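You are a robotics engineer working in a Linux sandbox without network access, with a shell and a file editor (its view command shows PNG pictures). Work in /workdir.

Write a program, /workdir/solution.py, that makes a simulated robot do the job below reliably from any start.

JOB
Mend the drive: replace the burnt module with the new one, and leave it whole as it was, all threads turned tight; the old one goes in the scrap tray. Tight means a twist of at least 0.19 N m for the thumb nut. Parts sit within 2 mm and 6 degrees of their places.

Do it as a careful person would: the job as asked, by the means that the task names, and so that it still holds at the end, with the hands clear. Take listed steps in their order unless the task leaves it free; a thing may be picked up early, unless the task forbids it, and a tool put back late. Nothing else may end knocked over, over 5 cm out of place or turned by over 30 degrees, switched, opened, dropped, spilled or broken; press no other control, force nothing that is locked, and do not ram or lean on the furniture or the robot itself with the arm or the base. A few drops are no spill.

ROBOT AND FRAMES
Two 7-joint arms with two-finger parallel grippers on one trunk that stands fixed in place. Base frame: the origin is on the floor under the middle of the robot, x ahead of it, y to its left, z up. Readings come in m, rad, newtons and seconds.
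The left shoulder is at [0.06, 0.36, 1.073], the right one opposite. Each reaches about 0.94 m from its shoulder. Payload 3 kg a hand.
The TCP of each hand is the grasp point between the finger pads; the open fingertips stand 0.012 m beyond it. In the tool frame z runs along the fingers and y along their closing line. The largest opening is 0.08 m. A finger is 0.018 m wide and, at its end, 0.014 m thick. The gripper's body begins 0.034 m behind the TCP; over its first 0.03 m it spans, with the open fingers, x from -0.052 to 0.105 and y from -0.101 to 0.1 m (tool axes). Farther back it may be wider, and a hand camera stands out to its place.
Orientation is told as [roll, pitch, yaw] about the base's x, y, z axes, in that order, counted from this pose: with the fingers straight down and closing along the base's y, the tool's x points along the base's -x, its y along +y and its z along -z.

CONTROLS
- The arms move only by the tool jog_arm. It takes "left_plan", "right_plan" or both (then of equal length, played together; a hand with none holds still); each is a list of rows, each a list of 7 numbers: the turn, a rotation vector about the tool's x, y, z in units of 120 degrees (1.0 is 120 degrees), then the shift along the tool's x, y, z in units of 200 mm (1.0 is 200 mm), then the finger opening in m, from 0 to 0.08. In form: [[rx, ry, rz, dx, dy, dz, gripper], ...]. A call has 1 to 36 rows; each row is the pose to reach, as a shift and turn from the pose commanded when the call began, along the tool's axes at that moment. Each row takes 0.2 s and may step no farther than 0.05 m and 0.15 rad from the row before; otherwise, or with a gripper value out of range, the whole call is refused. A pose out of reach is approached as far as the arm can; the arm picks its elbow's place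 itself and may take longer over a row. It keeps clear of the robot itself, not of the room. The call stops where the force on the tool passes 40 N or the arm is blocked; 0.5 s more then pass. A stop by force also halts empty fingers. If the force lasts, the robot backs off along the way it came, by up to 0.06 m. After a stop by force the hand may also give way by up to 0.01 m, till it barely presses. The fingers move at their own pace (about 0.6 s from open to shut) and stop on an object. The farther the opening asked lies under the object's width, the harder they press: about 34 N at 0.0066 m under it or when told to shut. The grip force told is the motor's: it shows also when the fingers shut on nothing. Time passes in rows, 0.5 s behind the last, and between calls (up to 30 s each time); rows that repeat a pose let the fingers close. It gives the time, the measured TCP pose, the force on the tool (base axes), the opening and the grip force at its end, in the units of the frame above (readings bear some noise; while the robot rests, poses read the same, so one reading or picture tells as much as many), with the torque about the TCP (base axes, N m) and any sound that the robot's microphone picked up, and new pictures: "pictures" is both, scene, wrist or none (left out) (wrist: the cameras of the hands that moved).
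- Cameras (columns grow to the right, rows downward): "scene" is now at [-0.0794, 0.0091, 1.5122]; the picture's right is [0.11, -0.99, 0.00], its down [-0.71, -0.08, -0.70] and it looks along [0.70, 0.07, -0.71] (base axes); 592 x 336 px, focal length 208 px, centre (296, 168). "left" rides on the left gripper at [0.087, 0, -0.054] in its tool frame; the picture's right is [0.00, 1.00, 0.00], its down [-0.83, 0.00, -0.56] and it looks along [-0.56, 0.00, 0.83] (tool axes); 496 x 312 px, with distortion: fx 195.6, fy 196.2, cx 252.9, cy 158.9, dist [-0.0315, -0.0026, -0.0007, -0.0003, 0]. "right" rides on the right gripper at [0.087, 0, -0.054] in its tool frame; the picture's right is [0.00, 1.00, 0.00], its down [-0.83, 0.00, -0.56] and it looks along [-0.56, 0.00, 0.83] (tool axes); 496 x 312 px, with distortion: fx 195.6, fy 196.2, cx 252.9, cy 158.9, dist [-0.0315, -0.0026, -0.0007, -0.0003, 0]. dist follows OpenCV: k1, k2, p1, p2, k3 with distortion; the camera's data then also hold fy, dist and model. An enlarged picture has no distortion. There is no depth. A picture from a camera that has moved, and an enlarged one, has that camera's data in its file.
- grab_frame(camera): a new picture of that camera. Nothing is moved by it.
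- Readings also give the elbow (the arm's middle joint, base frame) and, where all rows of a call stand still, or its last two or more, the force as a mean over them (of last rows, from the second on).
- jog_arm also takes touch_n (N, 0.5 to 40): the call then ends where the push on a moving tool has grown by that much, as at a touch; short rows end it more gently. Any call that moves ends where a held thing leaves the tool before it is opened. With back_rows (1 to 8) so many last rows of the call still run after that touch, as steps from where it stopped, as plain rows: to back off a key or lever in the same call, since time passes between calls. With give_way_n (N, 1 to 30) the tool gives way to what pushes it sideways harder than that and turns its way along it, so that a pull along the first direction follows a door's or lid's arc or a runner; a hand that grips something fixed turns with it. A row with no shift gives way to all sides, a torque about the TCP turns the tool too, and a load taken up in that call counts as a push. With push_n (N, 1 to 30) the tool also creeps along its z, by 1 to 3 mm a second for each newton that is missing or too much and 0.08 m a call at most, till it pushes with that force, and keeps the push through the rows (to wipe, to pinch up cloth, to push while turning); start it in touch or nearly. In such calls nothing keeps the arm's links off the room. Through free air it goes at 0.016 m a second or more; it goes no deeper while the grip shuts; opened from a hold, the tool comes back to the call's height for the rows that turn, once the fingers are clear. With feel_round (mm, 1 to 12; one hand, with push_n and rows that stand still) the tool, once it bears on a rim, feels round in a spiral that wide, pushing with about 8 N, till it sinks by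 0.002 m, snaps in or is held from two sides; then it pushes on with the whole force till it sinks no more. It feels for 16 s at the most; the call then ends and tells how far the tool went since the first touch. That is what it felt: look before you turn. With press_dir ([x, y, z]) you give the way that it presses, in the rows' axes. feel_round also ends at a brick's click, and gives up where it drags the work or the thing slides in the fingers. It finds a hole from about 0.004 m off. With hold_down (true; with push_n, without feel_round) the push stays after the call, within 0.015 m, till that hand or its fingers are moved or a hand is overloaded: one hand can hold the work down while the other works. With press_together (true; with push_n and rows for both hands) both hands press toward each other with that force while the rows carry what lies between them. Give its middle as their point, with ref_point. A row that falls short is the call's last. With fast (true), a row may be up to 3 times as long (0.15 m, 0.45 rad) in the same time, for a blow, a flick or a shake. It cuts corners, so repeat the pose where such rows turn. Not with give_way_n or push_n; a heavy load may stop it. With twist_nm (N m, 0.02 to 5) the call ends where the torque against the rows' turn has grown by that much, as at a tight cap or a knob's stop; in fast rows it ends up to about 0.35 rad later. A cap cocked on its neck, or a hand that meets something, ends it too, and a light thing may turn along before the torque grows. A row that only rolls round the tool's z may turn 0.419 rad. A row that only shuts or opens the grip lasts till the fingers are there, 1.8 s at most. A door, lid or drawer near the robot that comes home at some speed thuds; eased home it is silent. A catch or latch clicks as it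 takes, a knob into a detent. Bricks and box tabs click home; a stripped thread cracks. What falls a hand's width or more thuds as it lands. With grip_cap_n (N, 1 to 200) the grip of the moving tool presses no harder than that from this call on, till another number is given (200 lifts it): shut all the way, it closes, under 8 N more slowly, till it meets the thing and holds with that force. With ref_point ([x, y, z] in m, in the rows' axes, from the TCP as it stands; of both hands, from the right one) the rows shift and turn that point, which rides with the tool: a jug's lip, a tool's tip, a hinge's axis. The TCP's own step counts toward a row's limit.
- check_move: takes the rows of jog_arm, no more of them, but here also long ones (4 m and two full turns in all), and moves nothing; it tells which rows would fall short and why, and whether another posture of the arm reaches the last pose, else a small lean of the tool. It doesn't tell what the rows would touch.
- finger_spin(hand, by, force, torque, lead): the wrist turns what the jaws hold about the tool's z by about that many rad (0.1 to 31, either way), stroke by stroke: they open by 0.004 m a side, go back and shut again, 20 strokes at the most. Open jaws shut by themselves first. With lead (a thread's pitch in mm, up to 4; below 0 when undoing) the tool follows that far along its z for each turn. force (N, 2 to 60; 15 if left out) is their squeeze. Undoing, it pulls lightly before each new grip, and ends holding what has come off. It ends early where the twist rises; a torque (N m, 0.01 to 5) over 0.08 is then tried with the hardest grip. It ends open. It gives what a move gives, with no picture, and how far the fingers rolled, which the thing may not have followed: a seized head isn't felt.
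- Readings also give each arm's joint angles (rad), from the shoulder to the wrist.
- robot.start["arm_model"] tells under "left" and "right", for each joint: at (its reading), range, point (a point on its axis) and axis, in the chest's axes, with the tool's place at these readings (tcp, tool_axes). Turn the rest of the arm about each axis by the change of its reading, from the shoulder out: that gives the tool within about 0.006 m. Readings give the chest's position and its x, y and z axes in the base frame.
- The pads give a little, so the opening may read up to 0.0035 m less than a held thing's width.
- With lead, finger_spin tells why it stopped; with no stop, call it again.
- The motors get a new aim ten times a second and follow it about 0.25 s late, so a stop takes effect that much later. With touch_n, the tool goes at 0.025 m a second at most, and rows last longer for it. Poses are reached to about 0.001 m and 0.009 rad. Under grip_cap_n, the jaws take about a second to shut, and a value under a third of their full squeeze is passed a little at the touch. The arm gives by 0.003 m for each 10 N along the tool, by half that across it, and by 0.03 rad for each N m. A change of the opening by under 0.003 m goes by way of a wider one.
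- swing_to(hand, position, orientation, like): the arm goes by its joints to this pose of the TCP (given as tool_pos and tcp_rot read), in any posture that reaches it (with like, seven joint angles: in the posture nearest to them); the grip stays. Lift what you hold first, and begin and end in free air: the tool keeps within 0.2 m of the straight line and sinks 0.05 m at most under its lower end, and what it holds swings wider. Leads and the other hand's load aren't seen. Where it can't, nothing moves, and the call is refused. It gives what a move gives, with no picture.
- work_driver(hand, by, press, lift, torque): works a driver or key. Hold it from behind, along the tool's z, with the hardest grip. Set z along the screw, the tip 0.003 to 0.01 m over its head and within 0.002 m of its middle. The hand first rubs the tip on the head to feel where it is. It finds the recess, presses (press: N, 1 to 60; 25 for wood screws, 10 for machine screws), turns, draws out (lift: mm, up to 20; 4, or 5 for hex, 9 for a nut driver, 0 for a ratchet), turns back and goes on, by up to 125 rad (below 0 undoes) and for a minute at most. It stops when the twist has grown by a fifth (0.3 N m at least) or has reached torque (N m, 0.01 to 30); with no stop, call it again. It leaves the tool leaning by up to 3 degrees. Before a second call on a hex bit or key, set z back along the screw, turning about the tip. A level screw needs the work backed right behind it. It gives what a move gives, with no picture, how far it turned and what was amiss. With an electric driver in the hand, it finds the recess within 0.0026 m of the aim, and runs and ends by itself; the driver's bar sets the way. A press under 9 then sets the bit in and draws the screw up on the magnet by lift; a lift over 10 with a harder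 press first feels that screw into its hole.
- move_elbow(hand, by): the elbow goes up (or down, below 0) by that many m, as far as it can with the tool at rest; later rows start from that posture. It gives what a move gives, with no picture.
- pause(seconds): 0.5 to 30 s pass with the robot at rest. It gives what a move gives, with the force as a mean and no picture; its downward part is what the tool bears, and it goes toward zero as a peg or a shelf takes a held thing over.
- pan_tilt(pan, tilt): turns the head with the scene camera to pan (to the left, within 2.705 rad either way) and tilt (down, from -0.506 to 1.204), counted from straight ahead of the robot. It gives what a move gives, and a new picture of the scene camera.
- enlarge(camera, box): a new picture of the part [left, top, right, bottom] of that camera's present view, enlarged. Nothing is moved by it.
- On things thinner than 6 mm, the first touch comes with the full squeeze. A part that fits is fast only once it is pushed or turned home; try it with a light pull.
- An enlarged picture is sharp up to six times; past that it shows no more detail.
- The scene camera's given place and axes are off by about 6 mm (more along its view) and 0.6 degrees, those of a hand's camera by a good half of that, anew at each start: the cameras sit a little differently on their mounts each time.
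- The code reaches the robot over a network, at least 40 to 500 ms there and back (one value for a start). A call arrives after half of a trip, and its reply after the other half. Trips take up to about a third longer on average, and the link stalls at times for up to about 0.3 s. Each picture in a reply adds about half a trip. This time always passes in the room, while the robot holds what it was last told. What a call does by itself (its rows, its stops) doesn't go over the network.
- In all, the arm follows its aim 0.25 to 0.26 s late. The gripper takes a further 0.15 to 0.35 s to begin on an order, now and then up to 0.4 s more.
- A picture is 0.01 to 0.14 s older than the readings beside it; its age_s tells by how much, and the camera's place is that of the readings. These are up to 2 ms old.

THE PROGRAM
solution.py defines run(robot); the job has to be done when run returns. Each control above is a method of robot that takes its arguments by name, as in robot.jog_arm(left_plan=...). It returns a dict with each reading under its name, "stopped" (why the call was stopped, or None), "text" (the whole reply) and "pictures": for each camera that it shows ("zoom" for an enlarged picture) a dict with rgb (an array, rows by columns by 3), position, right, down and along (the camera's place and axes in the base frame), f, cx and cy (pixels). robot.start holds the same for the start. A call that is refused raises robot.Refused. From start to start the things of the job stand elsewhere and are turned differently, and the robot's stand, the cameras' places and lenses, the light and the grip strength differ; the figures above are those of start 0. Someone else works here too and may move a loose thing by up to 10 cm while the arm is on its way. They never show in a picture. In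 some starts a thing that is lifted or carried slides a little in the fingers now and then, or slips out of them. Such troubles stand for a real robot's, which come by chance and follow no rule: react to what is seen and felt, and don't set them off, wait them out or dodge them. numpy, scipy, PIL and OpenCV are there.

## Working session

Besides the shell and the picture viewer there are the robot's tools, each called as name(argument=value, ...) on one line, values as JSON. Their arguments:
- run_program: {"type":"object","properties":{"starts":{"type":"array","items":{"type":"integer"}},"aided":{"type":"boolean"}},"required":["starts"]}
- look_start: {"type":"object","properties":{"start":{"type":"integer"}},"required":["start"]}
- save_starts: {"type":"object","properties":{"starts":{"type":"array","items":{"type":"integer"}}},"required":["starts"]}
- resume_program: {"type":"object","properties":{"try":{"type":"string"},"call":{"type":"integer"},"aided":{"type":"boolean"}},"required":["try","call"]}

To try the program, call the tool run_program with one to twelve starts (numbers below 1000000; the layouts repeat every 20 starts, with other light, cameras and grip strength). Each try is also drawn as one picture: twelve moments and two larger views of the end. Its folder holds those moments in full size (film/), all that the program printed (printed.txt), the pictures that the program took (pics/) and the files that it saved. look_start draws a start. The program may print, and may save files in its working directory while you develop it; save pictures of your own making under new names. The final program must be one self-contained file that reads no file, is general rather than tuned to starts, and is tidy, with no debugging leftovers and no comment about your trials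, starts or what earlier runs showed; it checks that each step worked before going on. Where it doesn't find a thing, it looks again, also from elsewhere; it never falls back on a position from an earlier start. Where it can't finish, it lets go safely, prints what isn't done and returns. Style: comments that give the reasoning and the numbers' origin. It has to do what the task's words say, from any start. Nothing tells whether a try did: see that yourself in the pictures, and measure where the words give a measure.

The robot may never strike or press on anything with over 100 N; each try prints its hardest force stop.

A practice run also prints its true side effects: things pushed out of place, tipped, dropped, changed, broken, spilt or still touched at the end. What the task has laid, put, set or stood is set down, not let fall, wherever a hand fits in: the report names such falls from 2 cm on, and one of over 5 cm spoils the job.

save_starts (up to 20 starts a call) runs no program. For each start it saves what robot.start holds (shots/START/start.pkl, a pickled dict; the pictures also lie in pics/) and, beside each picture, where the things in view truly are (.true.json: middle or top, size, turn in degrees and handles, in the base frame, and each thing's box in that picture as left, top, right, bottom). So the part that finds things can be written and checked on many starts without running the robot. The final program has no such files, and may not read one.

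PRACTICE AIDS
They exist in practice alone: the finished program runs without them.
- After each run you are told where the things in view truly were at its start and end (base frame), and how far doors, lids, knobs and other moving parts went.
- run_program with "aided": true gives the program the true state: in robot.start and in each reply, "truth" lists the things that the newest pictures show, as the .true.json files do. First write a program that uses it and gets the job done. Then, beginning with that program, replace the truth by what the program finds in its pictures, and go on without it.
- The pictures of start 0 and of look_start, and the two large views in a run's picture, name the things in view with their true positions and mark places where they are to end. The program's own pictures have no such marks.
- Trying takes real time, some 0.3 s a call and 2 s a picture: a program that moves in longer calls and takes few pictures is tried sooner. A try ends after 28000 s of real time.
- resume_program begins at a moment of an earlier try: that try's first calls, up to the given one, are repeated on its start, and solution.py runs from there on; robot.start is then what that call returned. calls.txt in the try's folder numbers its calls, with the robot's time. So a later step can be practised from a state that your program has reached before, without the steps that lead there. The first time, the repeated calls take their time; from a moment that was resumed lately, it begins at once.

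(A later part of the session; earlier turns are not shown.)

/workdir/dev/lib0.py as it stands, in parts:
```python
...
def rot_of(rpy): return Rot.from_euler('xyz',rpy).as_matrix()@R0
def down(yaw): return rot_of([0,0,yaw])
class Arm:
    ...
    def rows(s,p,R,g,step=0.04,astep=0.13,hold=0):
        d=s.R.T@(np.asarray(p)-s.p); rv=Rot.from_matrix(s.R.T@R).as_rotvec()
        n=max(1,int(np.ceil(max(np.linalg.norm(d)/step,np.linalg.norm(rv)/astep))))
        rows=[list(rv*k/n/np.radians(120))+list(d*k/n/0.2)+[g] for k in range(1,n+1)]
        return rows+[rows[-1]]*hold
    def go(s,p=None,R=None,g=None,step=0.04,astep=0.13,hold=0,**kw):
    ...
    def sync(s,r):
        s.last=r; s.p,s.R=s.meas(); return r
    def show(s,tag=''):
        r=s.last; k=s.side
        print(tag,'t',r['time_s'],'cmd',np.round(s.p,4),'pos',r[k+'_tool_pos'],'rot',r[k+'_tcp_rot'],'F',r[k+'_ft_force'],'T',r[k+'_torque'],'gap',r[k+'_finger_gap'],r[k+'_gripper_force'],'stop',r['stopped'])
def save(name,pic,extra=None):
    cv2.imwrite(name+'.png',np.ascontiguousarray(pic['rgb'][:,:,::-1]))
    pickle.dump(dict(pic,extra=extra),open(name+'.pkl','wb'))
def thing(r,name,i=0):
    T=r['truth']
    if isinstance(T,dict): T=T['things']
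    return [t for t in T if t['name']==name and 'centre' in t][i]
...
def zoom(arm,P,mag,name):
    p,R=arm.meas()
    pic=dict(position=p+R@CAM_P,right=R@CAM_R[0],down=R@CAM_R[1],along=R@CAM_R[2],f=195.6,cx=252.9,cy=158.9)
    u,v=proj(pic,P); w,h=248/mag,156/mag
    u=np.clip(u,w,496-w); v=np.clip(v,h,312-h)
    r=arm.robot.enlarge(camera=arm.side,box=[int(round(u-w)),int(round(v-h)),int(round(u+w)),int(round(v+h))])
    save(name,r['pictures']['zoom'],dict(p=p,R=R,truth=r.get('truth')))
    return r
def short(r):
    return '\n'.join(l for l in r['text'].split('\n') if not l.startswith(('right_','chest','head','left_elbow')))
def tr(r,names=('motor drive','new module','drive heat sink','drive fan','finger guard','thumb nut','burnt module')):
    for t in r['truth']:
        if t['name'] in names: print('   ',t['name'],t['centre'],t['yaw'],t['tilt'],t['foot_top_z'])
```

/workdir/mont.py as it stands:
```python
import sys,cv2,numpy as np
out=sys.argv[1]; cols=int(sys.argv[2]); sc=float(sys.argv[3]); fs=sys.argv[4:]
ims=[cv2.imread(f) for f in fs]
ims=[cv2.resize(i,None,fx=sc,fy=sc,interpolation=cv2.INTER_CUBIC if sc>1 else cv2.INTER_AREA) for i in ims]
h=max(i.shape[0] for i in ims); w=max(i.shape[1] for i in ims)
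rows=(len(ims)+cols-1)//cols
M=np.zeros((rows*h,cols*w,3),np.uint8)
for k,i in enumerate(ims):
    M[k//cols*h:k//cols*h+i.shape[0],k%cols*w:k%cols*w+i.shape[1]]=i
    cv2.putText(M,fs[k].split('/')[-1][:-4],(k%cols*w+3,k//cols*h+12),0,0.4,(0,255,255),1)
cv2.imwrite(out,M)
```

View /workdir/v/a.png

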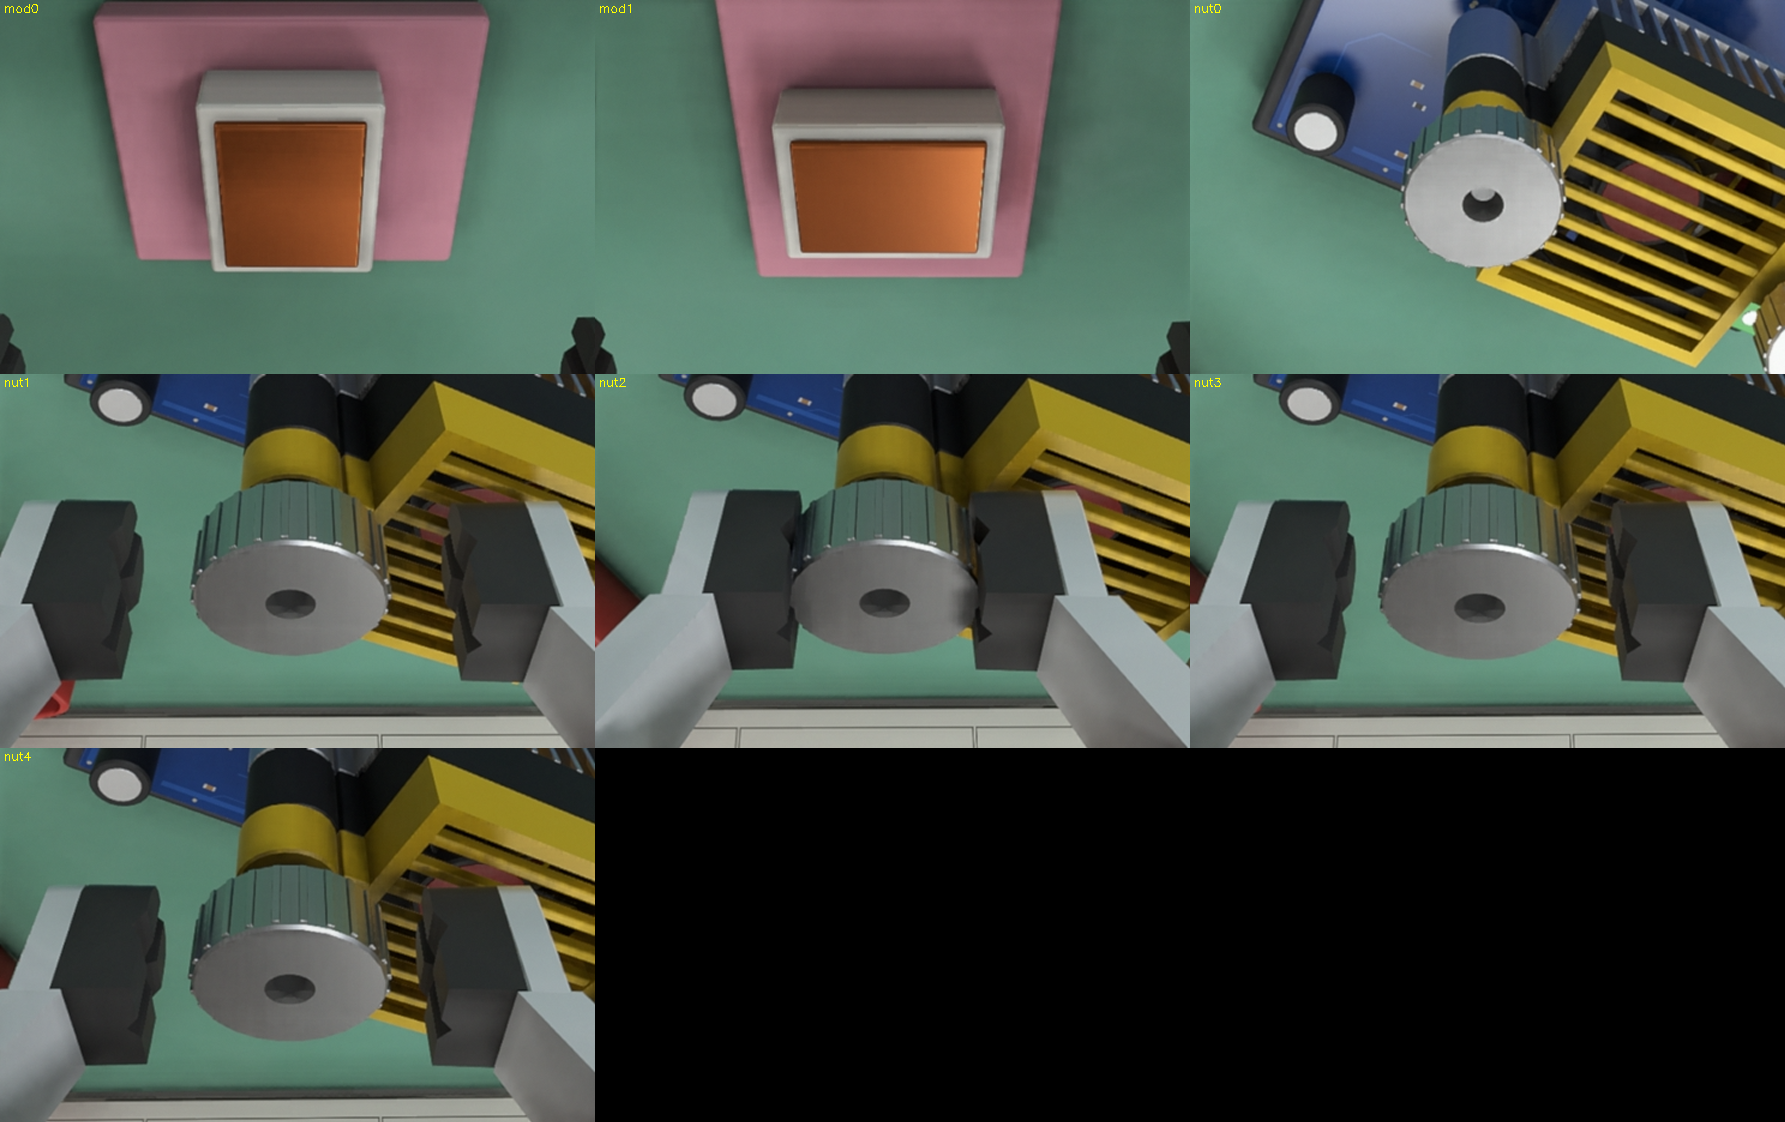

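```bash
cd /workdir; cat > dev/e3.py <<'E'
def run(robot):
    L=Arm(robot,'left'); Rr=Arm(robot,'right')
    c=np.array([0.649,0.2405,0.787]); yaw=np.radians(-163)
    n=np.array([0.6145,0.230,0.832])
    t0=time.time()
    L.go(g=0.04,grip_cap_n=200)
    for k in range(3):
        r=robot.finger_spin(hand='left',by=-31,force=20,torque=0.5,lead=-1.0); print(short(r)); L.sync(r)
        r2=zoom(L,L.p,3,f'nut{k}'); tr(r2)
        if r['left_finger_gap']<0.03: break
    print(r.keys())
    L.g=0.0
    L.go(L.p+[0,0,0.03],step=0.01,grip_cap_n=25); L.show()
    r=zoom(L,L.p,3,'held'); tr(r)
    r=zoom(L,n,4,'stud'); tr(r)
E
cat dev/lib0.py dev/e3.py > solution.py
```

```text
(no output)
```

resume_program(try="runs/004_start1", call=17, aided=true)

```text
start 1: the program ran to its end; ended at 271 s after 10 calls; force stops 0; side effects: wj drive nut1 is still touched; picture: runs/005_start1/film.png
truly, at the start (base frame, m): motor drive middle [0.649, 0.241, 0.787], turned -163.0 degrees; new module middle [0.38, 0.078, 0.755], turned -38.0 degrees; drive heat sink middle [0.649, 0.24, 0.786], turned -163.0 degrees; drive fan middle [0.649, 0.24, 0.805], turned -163.0 degrees; finger guard middle [0.649, 0.241, 0.818], turned -163.0 degrees; thumb nut middle [0.683, 0.251, 0.83], turned -163.0 degrees; thumb nut middle [0.615, 0.23, 0.83], turned -163.0 degrees; scrap tray top [0.617, 0.023, 0.744], turned -25.0 degrees; motor drive leaflet middle [0.798, -0.049, 0.873], turned -135.0 degrees; scrap tray middle [0.617, 0.023, 0.752], turned -25.0 degrees; spares plate middle [0.38, 0.078, 0.744], turned -128.0 degrees
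truly, at the end (base frame, m): motor drive middle [0.648, 0.241, 0.787], turned -162.0 degrees; new module middle [0.38, 0.078, 0.755], turned -38.0 degrees; drive heat sink middle [0.649, 0.241, 0.786], turned -162.0 degrees; drive fan middle [0.649, 0.241, 0.805], turned -162.0 degrees; finger guard middle [0.648, 0.241, 0.818], turned -162.0 degrees; thumb nut middle [0.683, 0.252, 0.83], turned -162.0 degrees; thumb nut middle [0.614, 0.23, 0.872], turned 175.0 degrees; scrap tray top [0.617, 0.023, 0.744], turned -25.0 degrees; scrap tray middle [0.617, 0.023, 0.752], turned -25.0 degrees; spares plate middle [0.38, 0.078, 0.744], turned -128.0 degrees; motor drive leaflet middle [0.798, -0.049, 0.873], turned -135.0 degrees; mini reel middle [0.919, 0.355, 0.793], turned -135.0 degrees; placer nozzle middle [0.868, 0.442, 0.769], turned -135.0 degrees; mini reel middle [0.943, 0.379, 0.793], turned -135.0 degrees; reel stand middle [0.933, 0.413, 0.751], turned -135.0 degrees; placer nozzle middle [0.904, 0.479, 0.769], turned -135.0 degrees
0.241, 0.786] -162.0 0 [0.774, 0.798]
    drive fan [0.649, 0.241, 0.805] -162.0 0 [0.798, 0.813]
    finger guard [0.648, 0.241, 0.818] -162.0 0 [0.813, 0.823]
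    thumb nut [0.683, 0.252, 0.83] -162.0 0 [0.823, 0.838]
    thumb nut [0.614, 0.23, 0.836] -5.0 0 [0.829, 0.844]
time_s: 269.2
left_tool_pos: [0.6145, 0.23, 0.851]
left_tcp_rot: [0.014, 0.005, 2.185]
left_ft_force: [0.1, 0.1, -0.2]
left_torque: [0.01, 0.02, 0.0]
left_finger_gap: 0.0251
left_gripper_force: 18.2
left_joint angles: [0.848, 0.497, -0.614, 2.124, 0.489, 0.665, 2.079]
fingers rolled: -3.142
strokes: 2
stopped: it has come off its thread and is still held
    motor drive [0.648, 0.241, 0.787] -162.0 0 [0.74, 0.833]
    new module [0.38, 0.078, 0.755] -38.0 0 [0.748, 0.762]
    drive heat sink [0.649, 0.241, 0.786] -162.0 0 [0.774, 0.798]
    drive fan [0.649, 0.241, 0.805] -162.0 0 [0.798, 0.813]
    finger guard [0.648, 0.241, 0.818] -162.0 0 [0.813, 0.823]
    thumb nut [0.683, 0.252, 0.83] -162.0 0 [0.823, 0.838]
    thumb nut [0.614, 0.23, 0.841] 175.0 2 [0.833, 0.849]
dict_keys(['stopped', 'text', 'time_s', 'left_tool_pos', 'left_tcp_rot', 'left_ft_force', 'left_torque', 'left_finger_gap', 'left_gripper_force', 'left_joint angles', 'left_elbow', 'right_tool_pos', 'right_tcp_rot', 'right_ft_force', 'right_torque', 'right_finger_gap', 'right_gripper_force', 'right_joint angles', 'right_elbow', 'chest position', 'chest axes', 'head pan, tilt', 'fingers rolled', 'strokes', 'truth', 'pictures'])
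 t 270.7 cmd [0.6145 0.23   0.881 ] pos [0.6141, 0.2298, 0.8814] rot [0.014, 0.005, 2.185] F [-0.3, 0.1, -1.2] T [-0.04, 0.0, -0.01] gap 0.0251 23.5 stop None
    motor drive [0.648, 0.241, 0.787] -162.0 0 [0.74, 0.833]
    new module [0.38, 0.078, 0.755] -38.0 0 [0.748, 0.762]
    drive heat sink [0.649, 0.241, 0.786] -162.0 0 [0.774, 0.798]
    drive fan [0.649, 0.241, 0.805] -162.0 0 [0.798, 0.813]
    finger guard [0.648, 0.241, 0.818] -162.0 0 [0.813, 0.823]
    thumb nut [0.683, 0.252, 0.83] -162.0 0 [0.823, 0.838]
    thumb nut [0.614, 0.23, 0.872] 175.0 2 [0.864, 0.88]
    motor drive [0.648, 0.241, 0.787] -162.0 0 [0.74, 0.833]
    new module [0.38, 0.078, 0.755] -38.0 0 [0.748, 0.762]
    drive heat sink [0.649, 0.241, 0.786] -162.0 0 [0.774, 0.798]
    drive fan [0.649, 0.241, 0.805] -162.0 0 [0.798, 0.813]
    finger guard [0.648, 0.241, 0.818] -162.0 0 [0.813, 0.823]
    thumb nut [0.683, 0.252, 0.83] -162.0 0 [0.823, 0.838]
    thumb nut [0.614, 0.23, 0.872] 175.0 2 [0.864, 0.88]
```

```bash
cd /workdir; R=runs/005_start1; cat $R/calls.txt | tail -12; head -16 $R/printed.txt; ls -la --time-style=full-iso $R | head -30; python3 mont.py v/a.png 2 1.4 $R/nut{0,1}.png $R/held.png $R/stud.png
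```

```text
16 68.2 s enlarge
17 105.8 s finger_spin
18 106.5 s jog_arm
19 173.9 s finger_spin
20 174.0 s enlarge
21 250.5 s finger_spin
22 250.6 s enlarge
23 269.2 s finger_spin
24 269.3 s enlarge
25 270.7 s jog_arm
26 270.8 s enlarge
27 270.9 s enlarge
time_s: 173.9
left_tool_pos: [0.6146, 0.2294, 0.8433]
left_tcp_rot: [0.011, 0.002, 2.175]
left_ft_force: [0.3, 0.1, -0.7]
left_mean force: [0.14, -0.29, 0.04]
left_torque: [-0.02, 0.0, 0.0]
left_finger_gap: 0.0397
left_gripper_force: 0.1
left_joint angles: [0.819, 0.506, -0.581, 2.124, 0.475, 0.644, 2.08]
fingers rolled: -15.533
strokes: 6
    motor drive [0.648, 0.241, 0.787] -162.0 0 [0.74, 0.833]
    new module [0.38, 0.078, 0.755] -38.0 0 [0.748, 0.762]
    drive heat sink [0.649, 0.241, 0.786] -162.0 0 [0.774, 0.798]
    drive fan [0.649, 0.241, 0.805] -162.0 0 [0.798, 0.813]
    finger guard [0.648, 0.241, 0.818] -162.0 0 [0.813, 0.823]
total 4752
drwxr-xr-x 4 agent agent    4096 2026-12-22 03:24:36.028444126 +0000 .
drwxr-xr-x 6 agent agent    4096 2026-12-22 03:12:45.436410155 +0000 ..
-rw-r--r-- 1 agent agent     504 1970-01-01 00:00:00.000000000 +0000 calls.txt
drwxr-xr-x 2 agent agent    4096 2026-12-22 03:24:36.020444125 +0000 film
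-rw-r--r-- 1 agent agent 1573750 1970-01-01 00:00:00.000000000 +0000 film.png
-rw-r--r-- 1 agent agent  466974 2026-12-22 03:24:05.505533456 +0000 held.pkl
-rw-r--r-- 1 agent agent  166942 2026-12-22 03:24:05.500442666 +0000 held.png
-rw-r--r-- 1 agent agent  466974 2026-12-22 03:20:21.549810127 +0000 nut0.pkl
-rw-r--r-- 1 agent agent  181819 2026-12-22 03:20:21.544431960 +0000 nut0.png
-rw-r--r-- 1 agent agent  466974 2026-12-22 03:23:18.279790225 +0000 nut1.pkl
-rw-r--r-- 1 agent agent  181368 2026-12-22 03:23:18.276440409 +0000 nut1.png
-rw-r--r-- 1 agent agent  466974 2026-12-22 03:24:02.111531839 +0000 nut2.pkl
-rw-r--r-- 1 agent agent  179496 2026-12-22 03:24:02.108442504 +0000 nut2.png
drwxr-xr-x 2 agent agent    4096 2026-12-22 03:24:06.429048593 +0000 pics
-rw-r--r-- 1 agent agent    3760 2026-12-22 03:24:06.442437473 +0000 printed.txt
-rw-r--r-- 1 agent agent    4083 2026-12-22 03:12:45.442388045 +0000 solution.py
-rw-r--r-- 1 agent agent  466974 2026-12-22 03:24:06.442437473 +0000 stud.pkl
-rw-r--r-- 1 agent agent  187692 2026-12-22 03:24:06.436921064 +0000 stud.png
```

View /workdir/v/a.png

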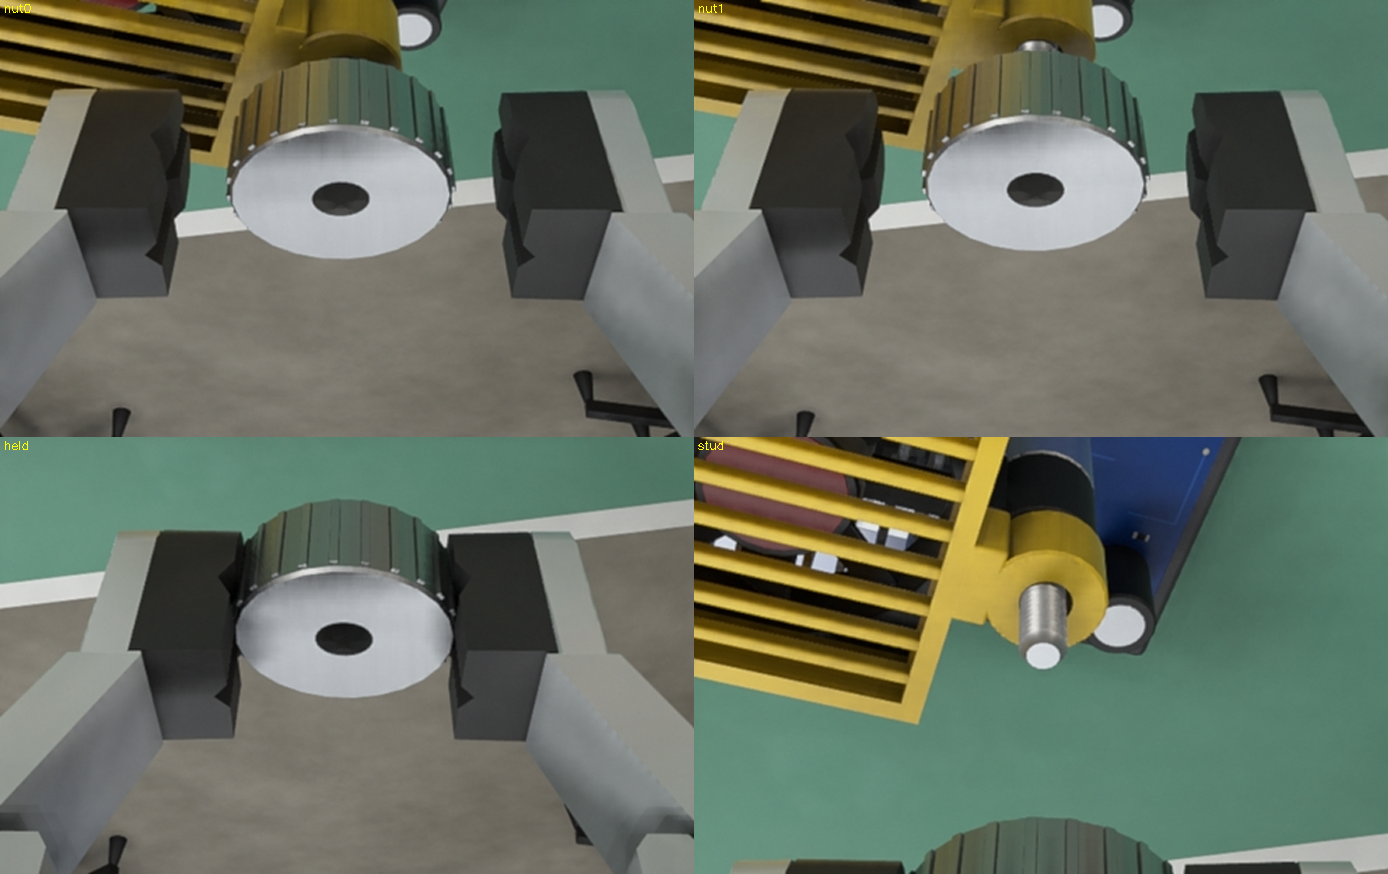

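```bash
cd /workdir; python3 -c "
import pickle,numpy as np
exec(open('dev/lib0.py').read())
for s in range(6):
    st=pickle.load(open(f'shots/{s}/start.pkl','rb'))
    for k in ['left','right']:
        p=np.array(st[k+'_tool_pos']);R=rot_of(st[k+'_tcp_rot']);c=st['pictures'][k]
        print(s,k,np.round(R.T@(c['position']-p),4),np.round(R.T@c['right'],4),np.round(R.T@c['along'],4),c['f'],c['cx'],c['cy'],c['dist'])
"
cat > dev/e4.py <<'E'
def run(robot):
    print('real',time.time())
    L=Arm(robot,'left'); Rr=Arm(robot,'right')
    D=thing(robot.start,'motor drive'); c=np.array(D['centre']); yaw=np.radians(D['yaw'])
    pickle.dump(robot.start,open('start.pkl','wb'))
    a=Rr.rows([0.35,-0.40,1.15],Rr.R,0.08); b=L.rows([c[0]-0.12,c[1]+0.02,1.06],down(-0.5),0.08)
    n=max(len(a),len(b)); a+=[a[-1]]*(n-len(a)); b+=[b[-1]]*(n-len(b))
    r=robot.jog_arm(left_plan=[[float(x) for x in q] for q in b],right_plan=[[float(x) for x in q] for q in a],pictures='both')
    L.p=np.array([c[0]-0.12,c[1]+0.02,1.06]);L.R=down(-0.5);L.last=r; L.show()
    save('sur_l',r['pictures']['left'],dict(truth=r['truth'],r={k:v for k,v in r.items() if k!='pictures'})); save('sur_s',r['pictures']['scene'])
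    print([t for t in r['truth'] if 'leaflet' in t['name']])
    for i,(y,h,off) in enumerate([(-0.3,0.15,0.0),(-0.3-np.pi/2,0.09,0.0),(-0.3-np.pi,0.12,0.0)]):
        L.go(c+[0,0,h],down(y),astep=0.148); L.show()
        zoom(L,c,1.8,f'cal{i}')
    print('real',time.time())
E
cat dev/lib0.py dev/e4.py > solution.py
```

```text
0 left [ 0.0869  0.0001 -0.0535] [-1.7e-03  1.0e+00 -2.0e-04] [-5.616e-01 -8.000e-04  8.275e-01] 195.6 252.9 158.9 [-0.0315 -0.0026 -0.0007 -0.0003  0.    ]
0 right [ 0.0859  0.0006 -0.053 ] [-2.e-03  1.e+00 -5.e-04] [-5.617e-01 -6.000e-04  8.274e-01] 195.6 252.9 158.9 [-0.0315 -0.0026 -0.0007 -0.0003  0.    ]
1 left [ 0.0868  0.0002 -0.0533] [ 9.e-04  1.e+00 -3.e-04] [-5.628e-01  8.000e-04  8.267e-01] 195.6 252.9 158.9 [-0.0315 -0.0026 -0.0007 -0.0003  0.    ]
1 right [ 0.0871  0.0009 -0.0533] [ 1.e-03  1.e+00 -5.e-04] [-0.5628  0.0009  0.8266] 195.6 252.9 158.9 [-0.0315 -0.0026 -0.0007 -0.0003  0.    ]
2 left [ 0.0856 -0.0002 -0.052 ] [-7.e-04  1.e+00  5.e-04] [-5.621e-01 -8.000e-04  8.271e-01] 195.6 252.9 158.9 [-0.0315 -0.0026 -0.0007 -0.0003  0.    ]
2 right [ 0.087   0.0009 -0.0535] [-2.e-04  1.e+00  3.e-04] [-5.620e-01 -5.000e-04  8.271e-01] 195.6 252.9 158.9 [-0.0315 -0.0026 -0.0007 -0.0003  0.    ]
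3 left [ 0.087   0.     -0.0537] [5.e-04 1.e+00 7.e-04] [-5.619e-01 -2.000e-04  8.272e-01] 195.6 252.9 158.9 [-0.0315 -0.0026 -0.0007 -0.0003  0.    ]
3 right [ 0.0868  0.0013 -0.0532] [-4.0e-04  1.0e+00  1.2e-03] [-0.5623 -0.0012  0.827 ] 195.6 252.9 158.9 [-0.0315 -0.0026 -0.0007 -0.0003  0.    ]
4 left [ 0.0864 -0.0003 -0.0532] [5.e-04 1.e+00 3.e-04] [-0.5629  0.      0.8265] 195.6 252.9 158.9 [-0.0315 -0.0026 -0.0007 -0.0003  0.    ]
4 right [ 0.0875 -0.0011 -0.0533] [2.e-04 1.e+00 1.e-04] [-5.626e-01  1.000e-04  8.268e-01] 195.6 252.9 158.9 [-0.0315 -0.0026 -0.0007 -0.0003  0.    ]
5 left [ 0.0868  0.0004 -0.0534] [ 3.0e-04  1.0e+00 -1.4e-03] [-0.5613  0.0013  0.8276] 195.6 252.9 158.9 [-0.0315 -0.0026 -0.0007 -0.0003  0.    ]
5 right [ 0.0856 -0.0004 -0.0531] [ 5.0e-04  1.0e+00 -1.4e-03] [-0.5611  0.0015  0.8277] 195.6 252.9 158.9 [-0.0315 -0.0026 -0.0007 -0.0003  0.    ]
```

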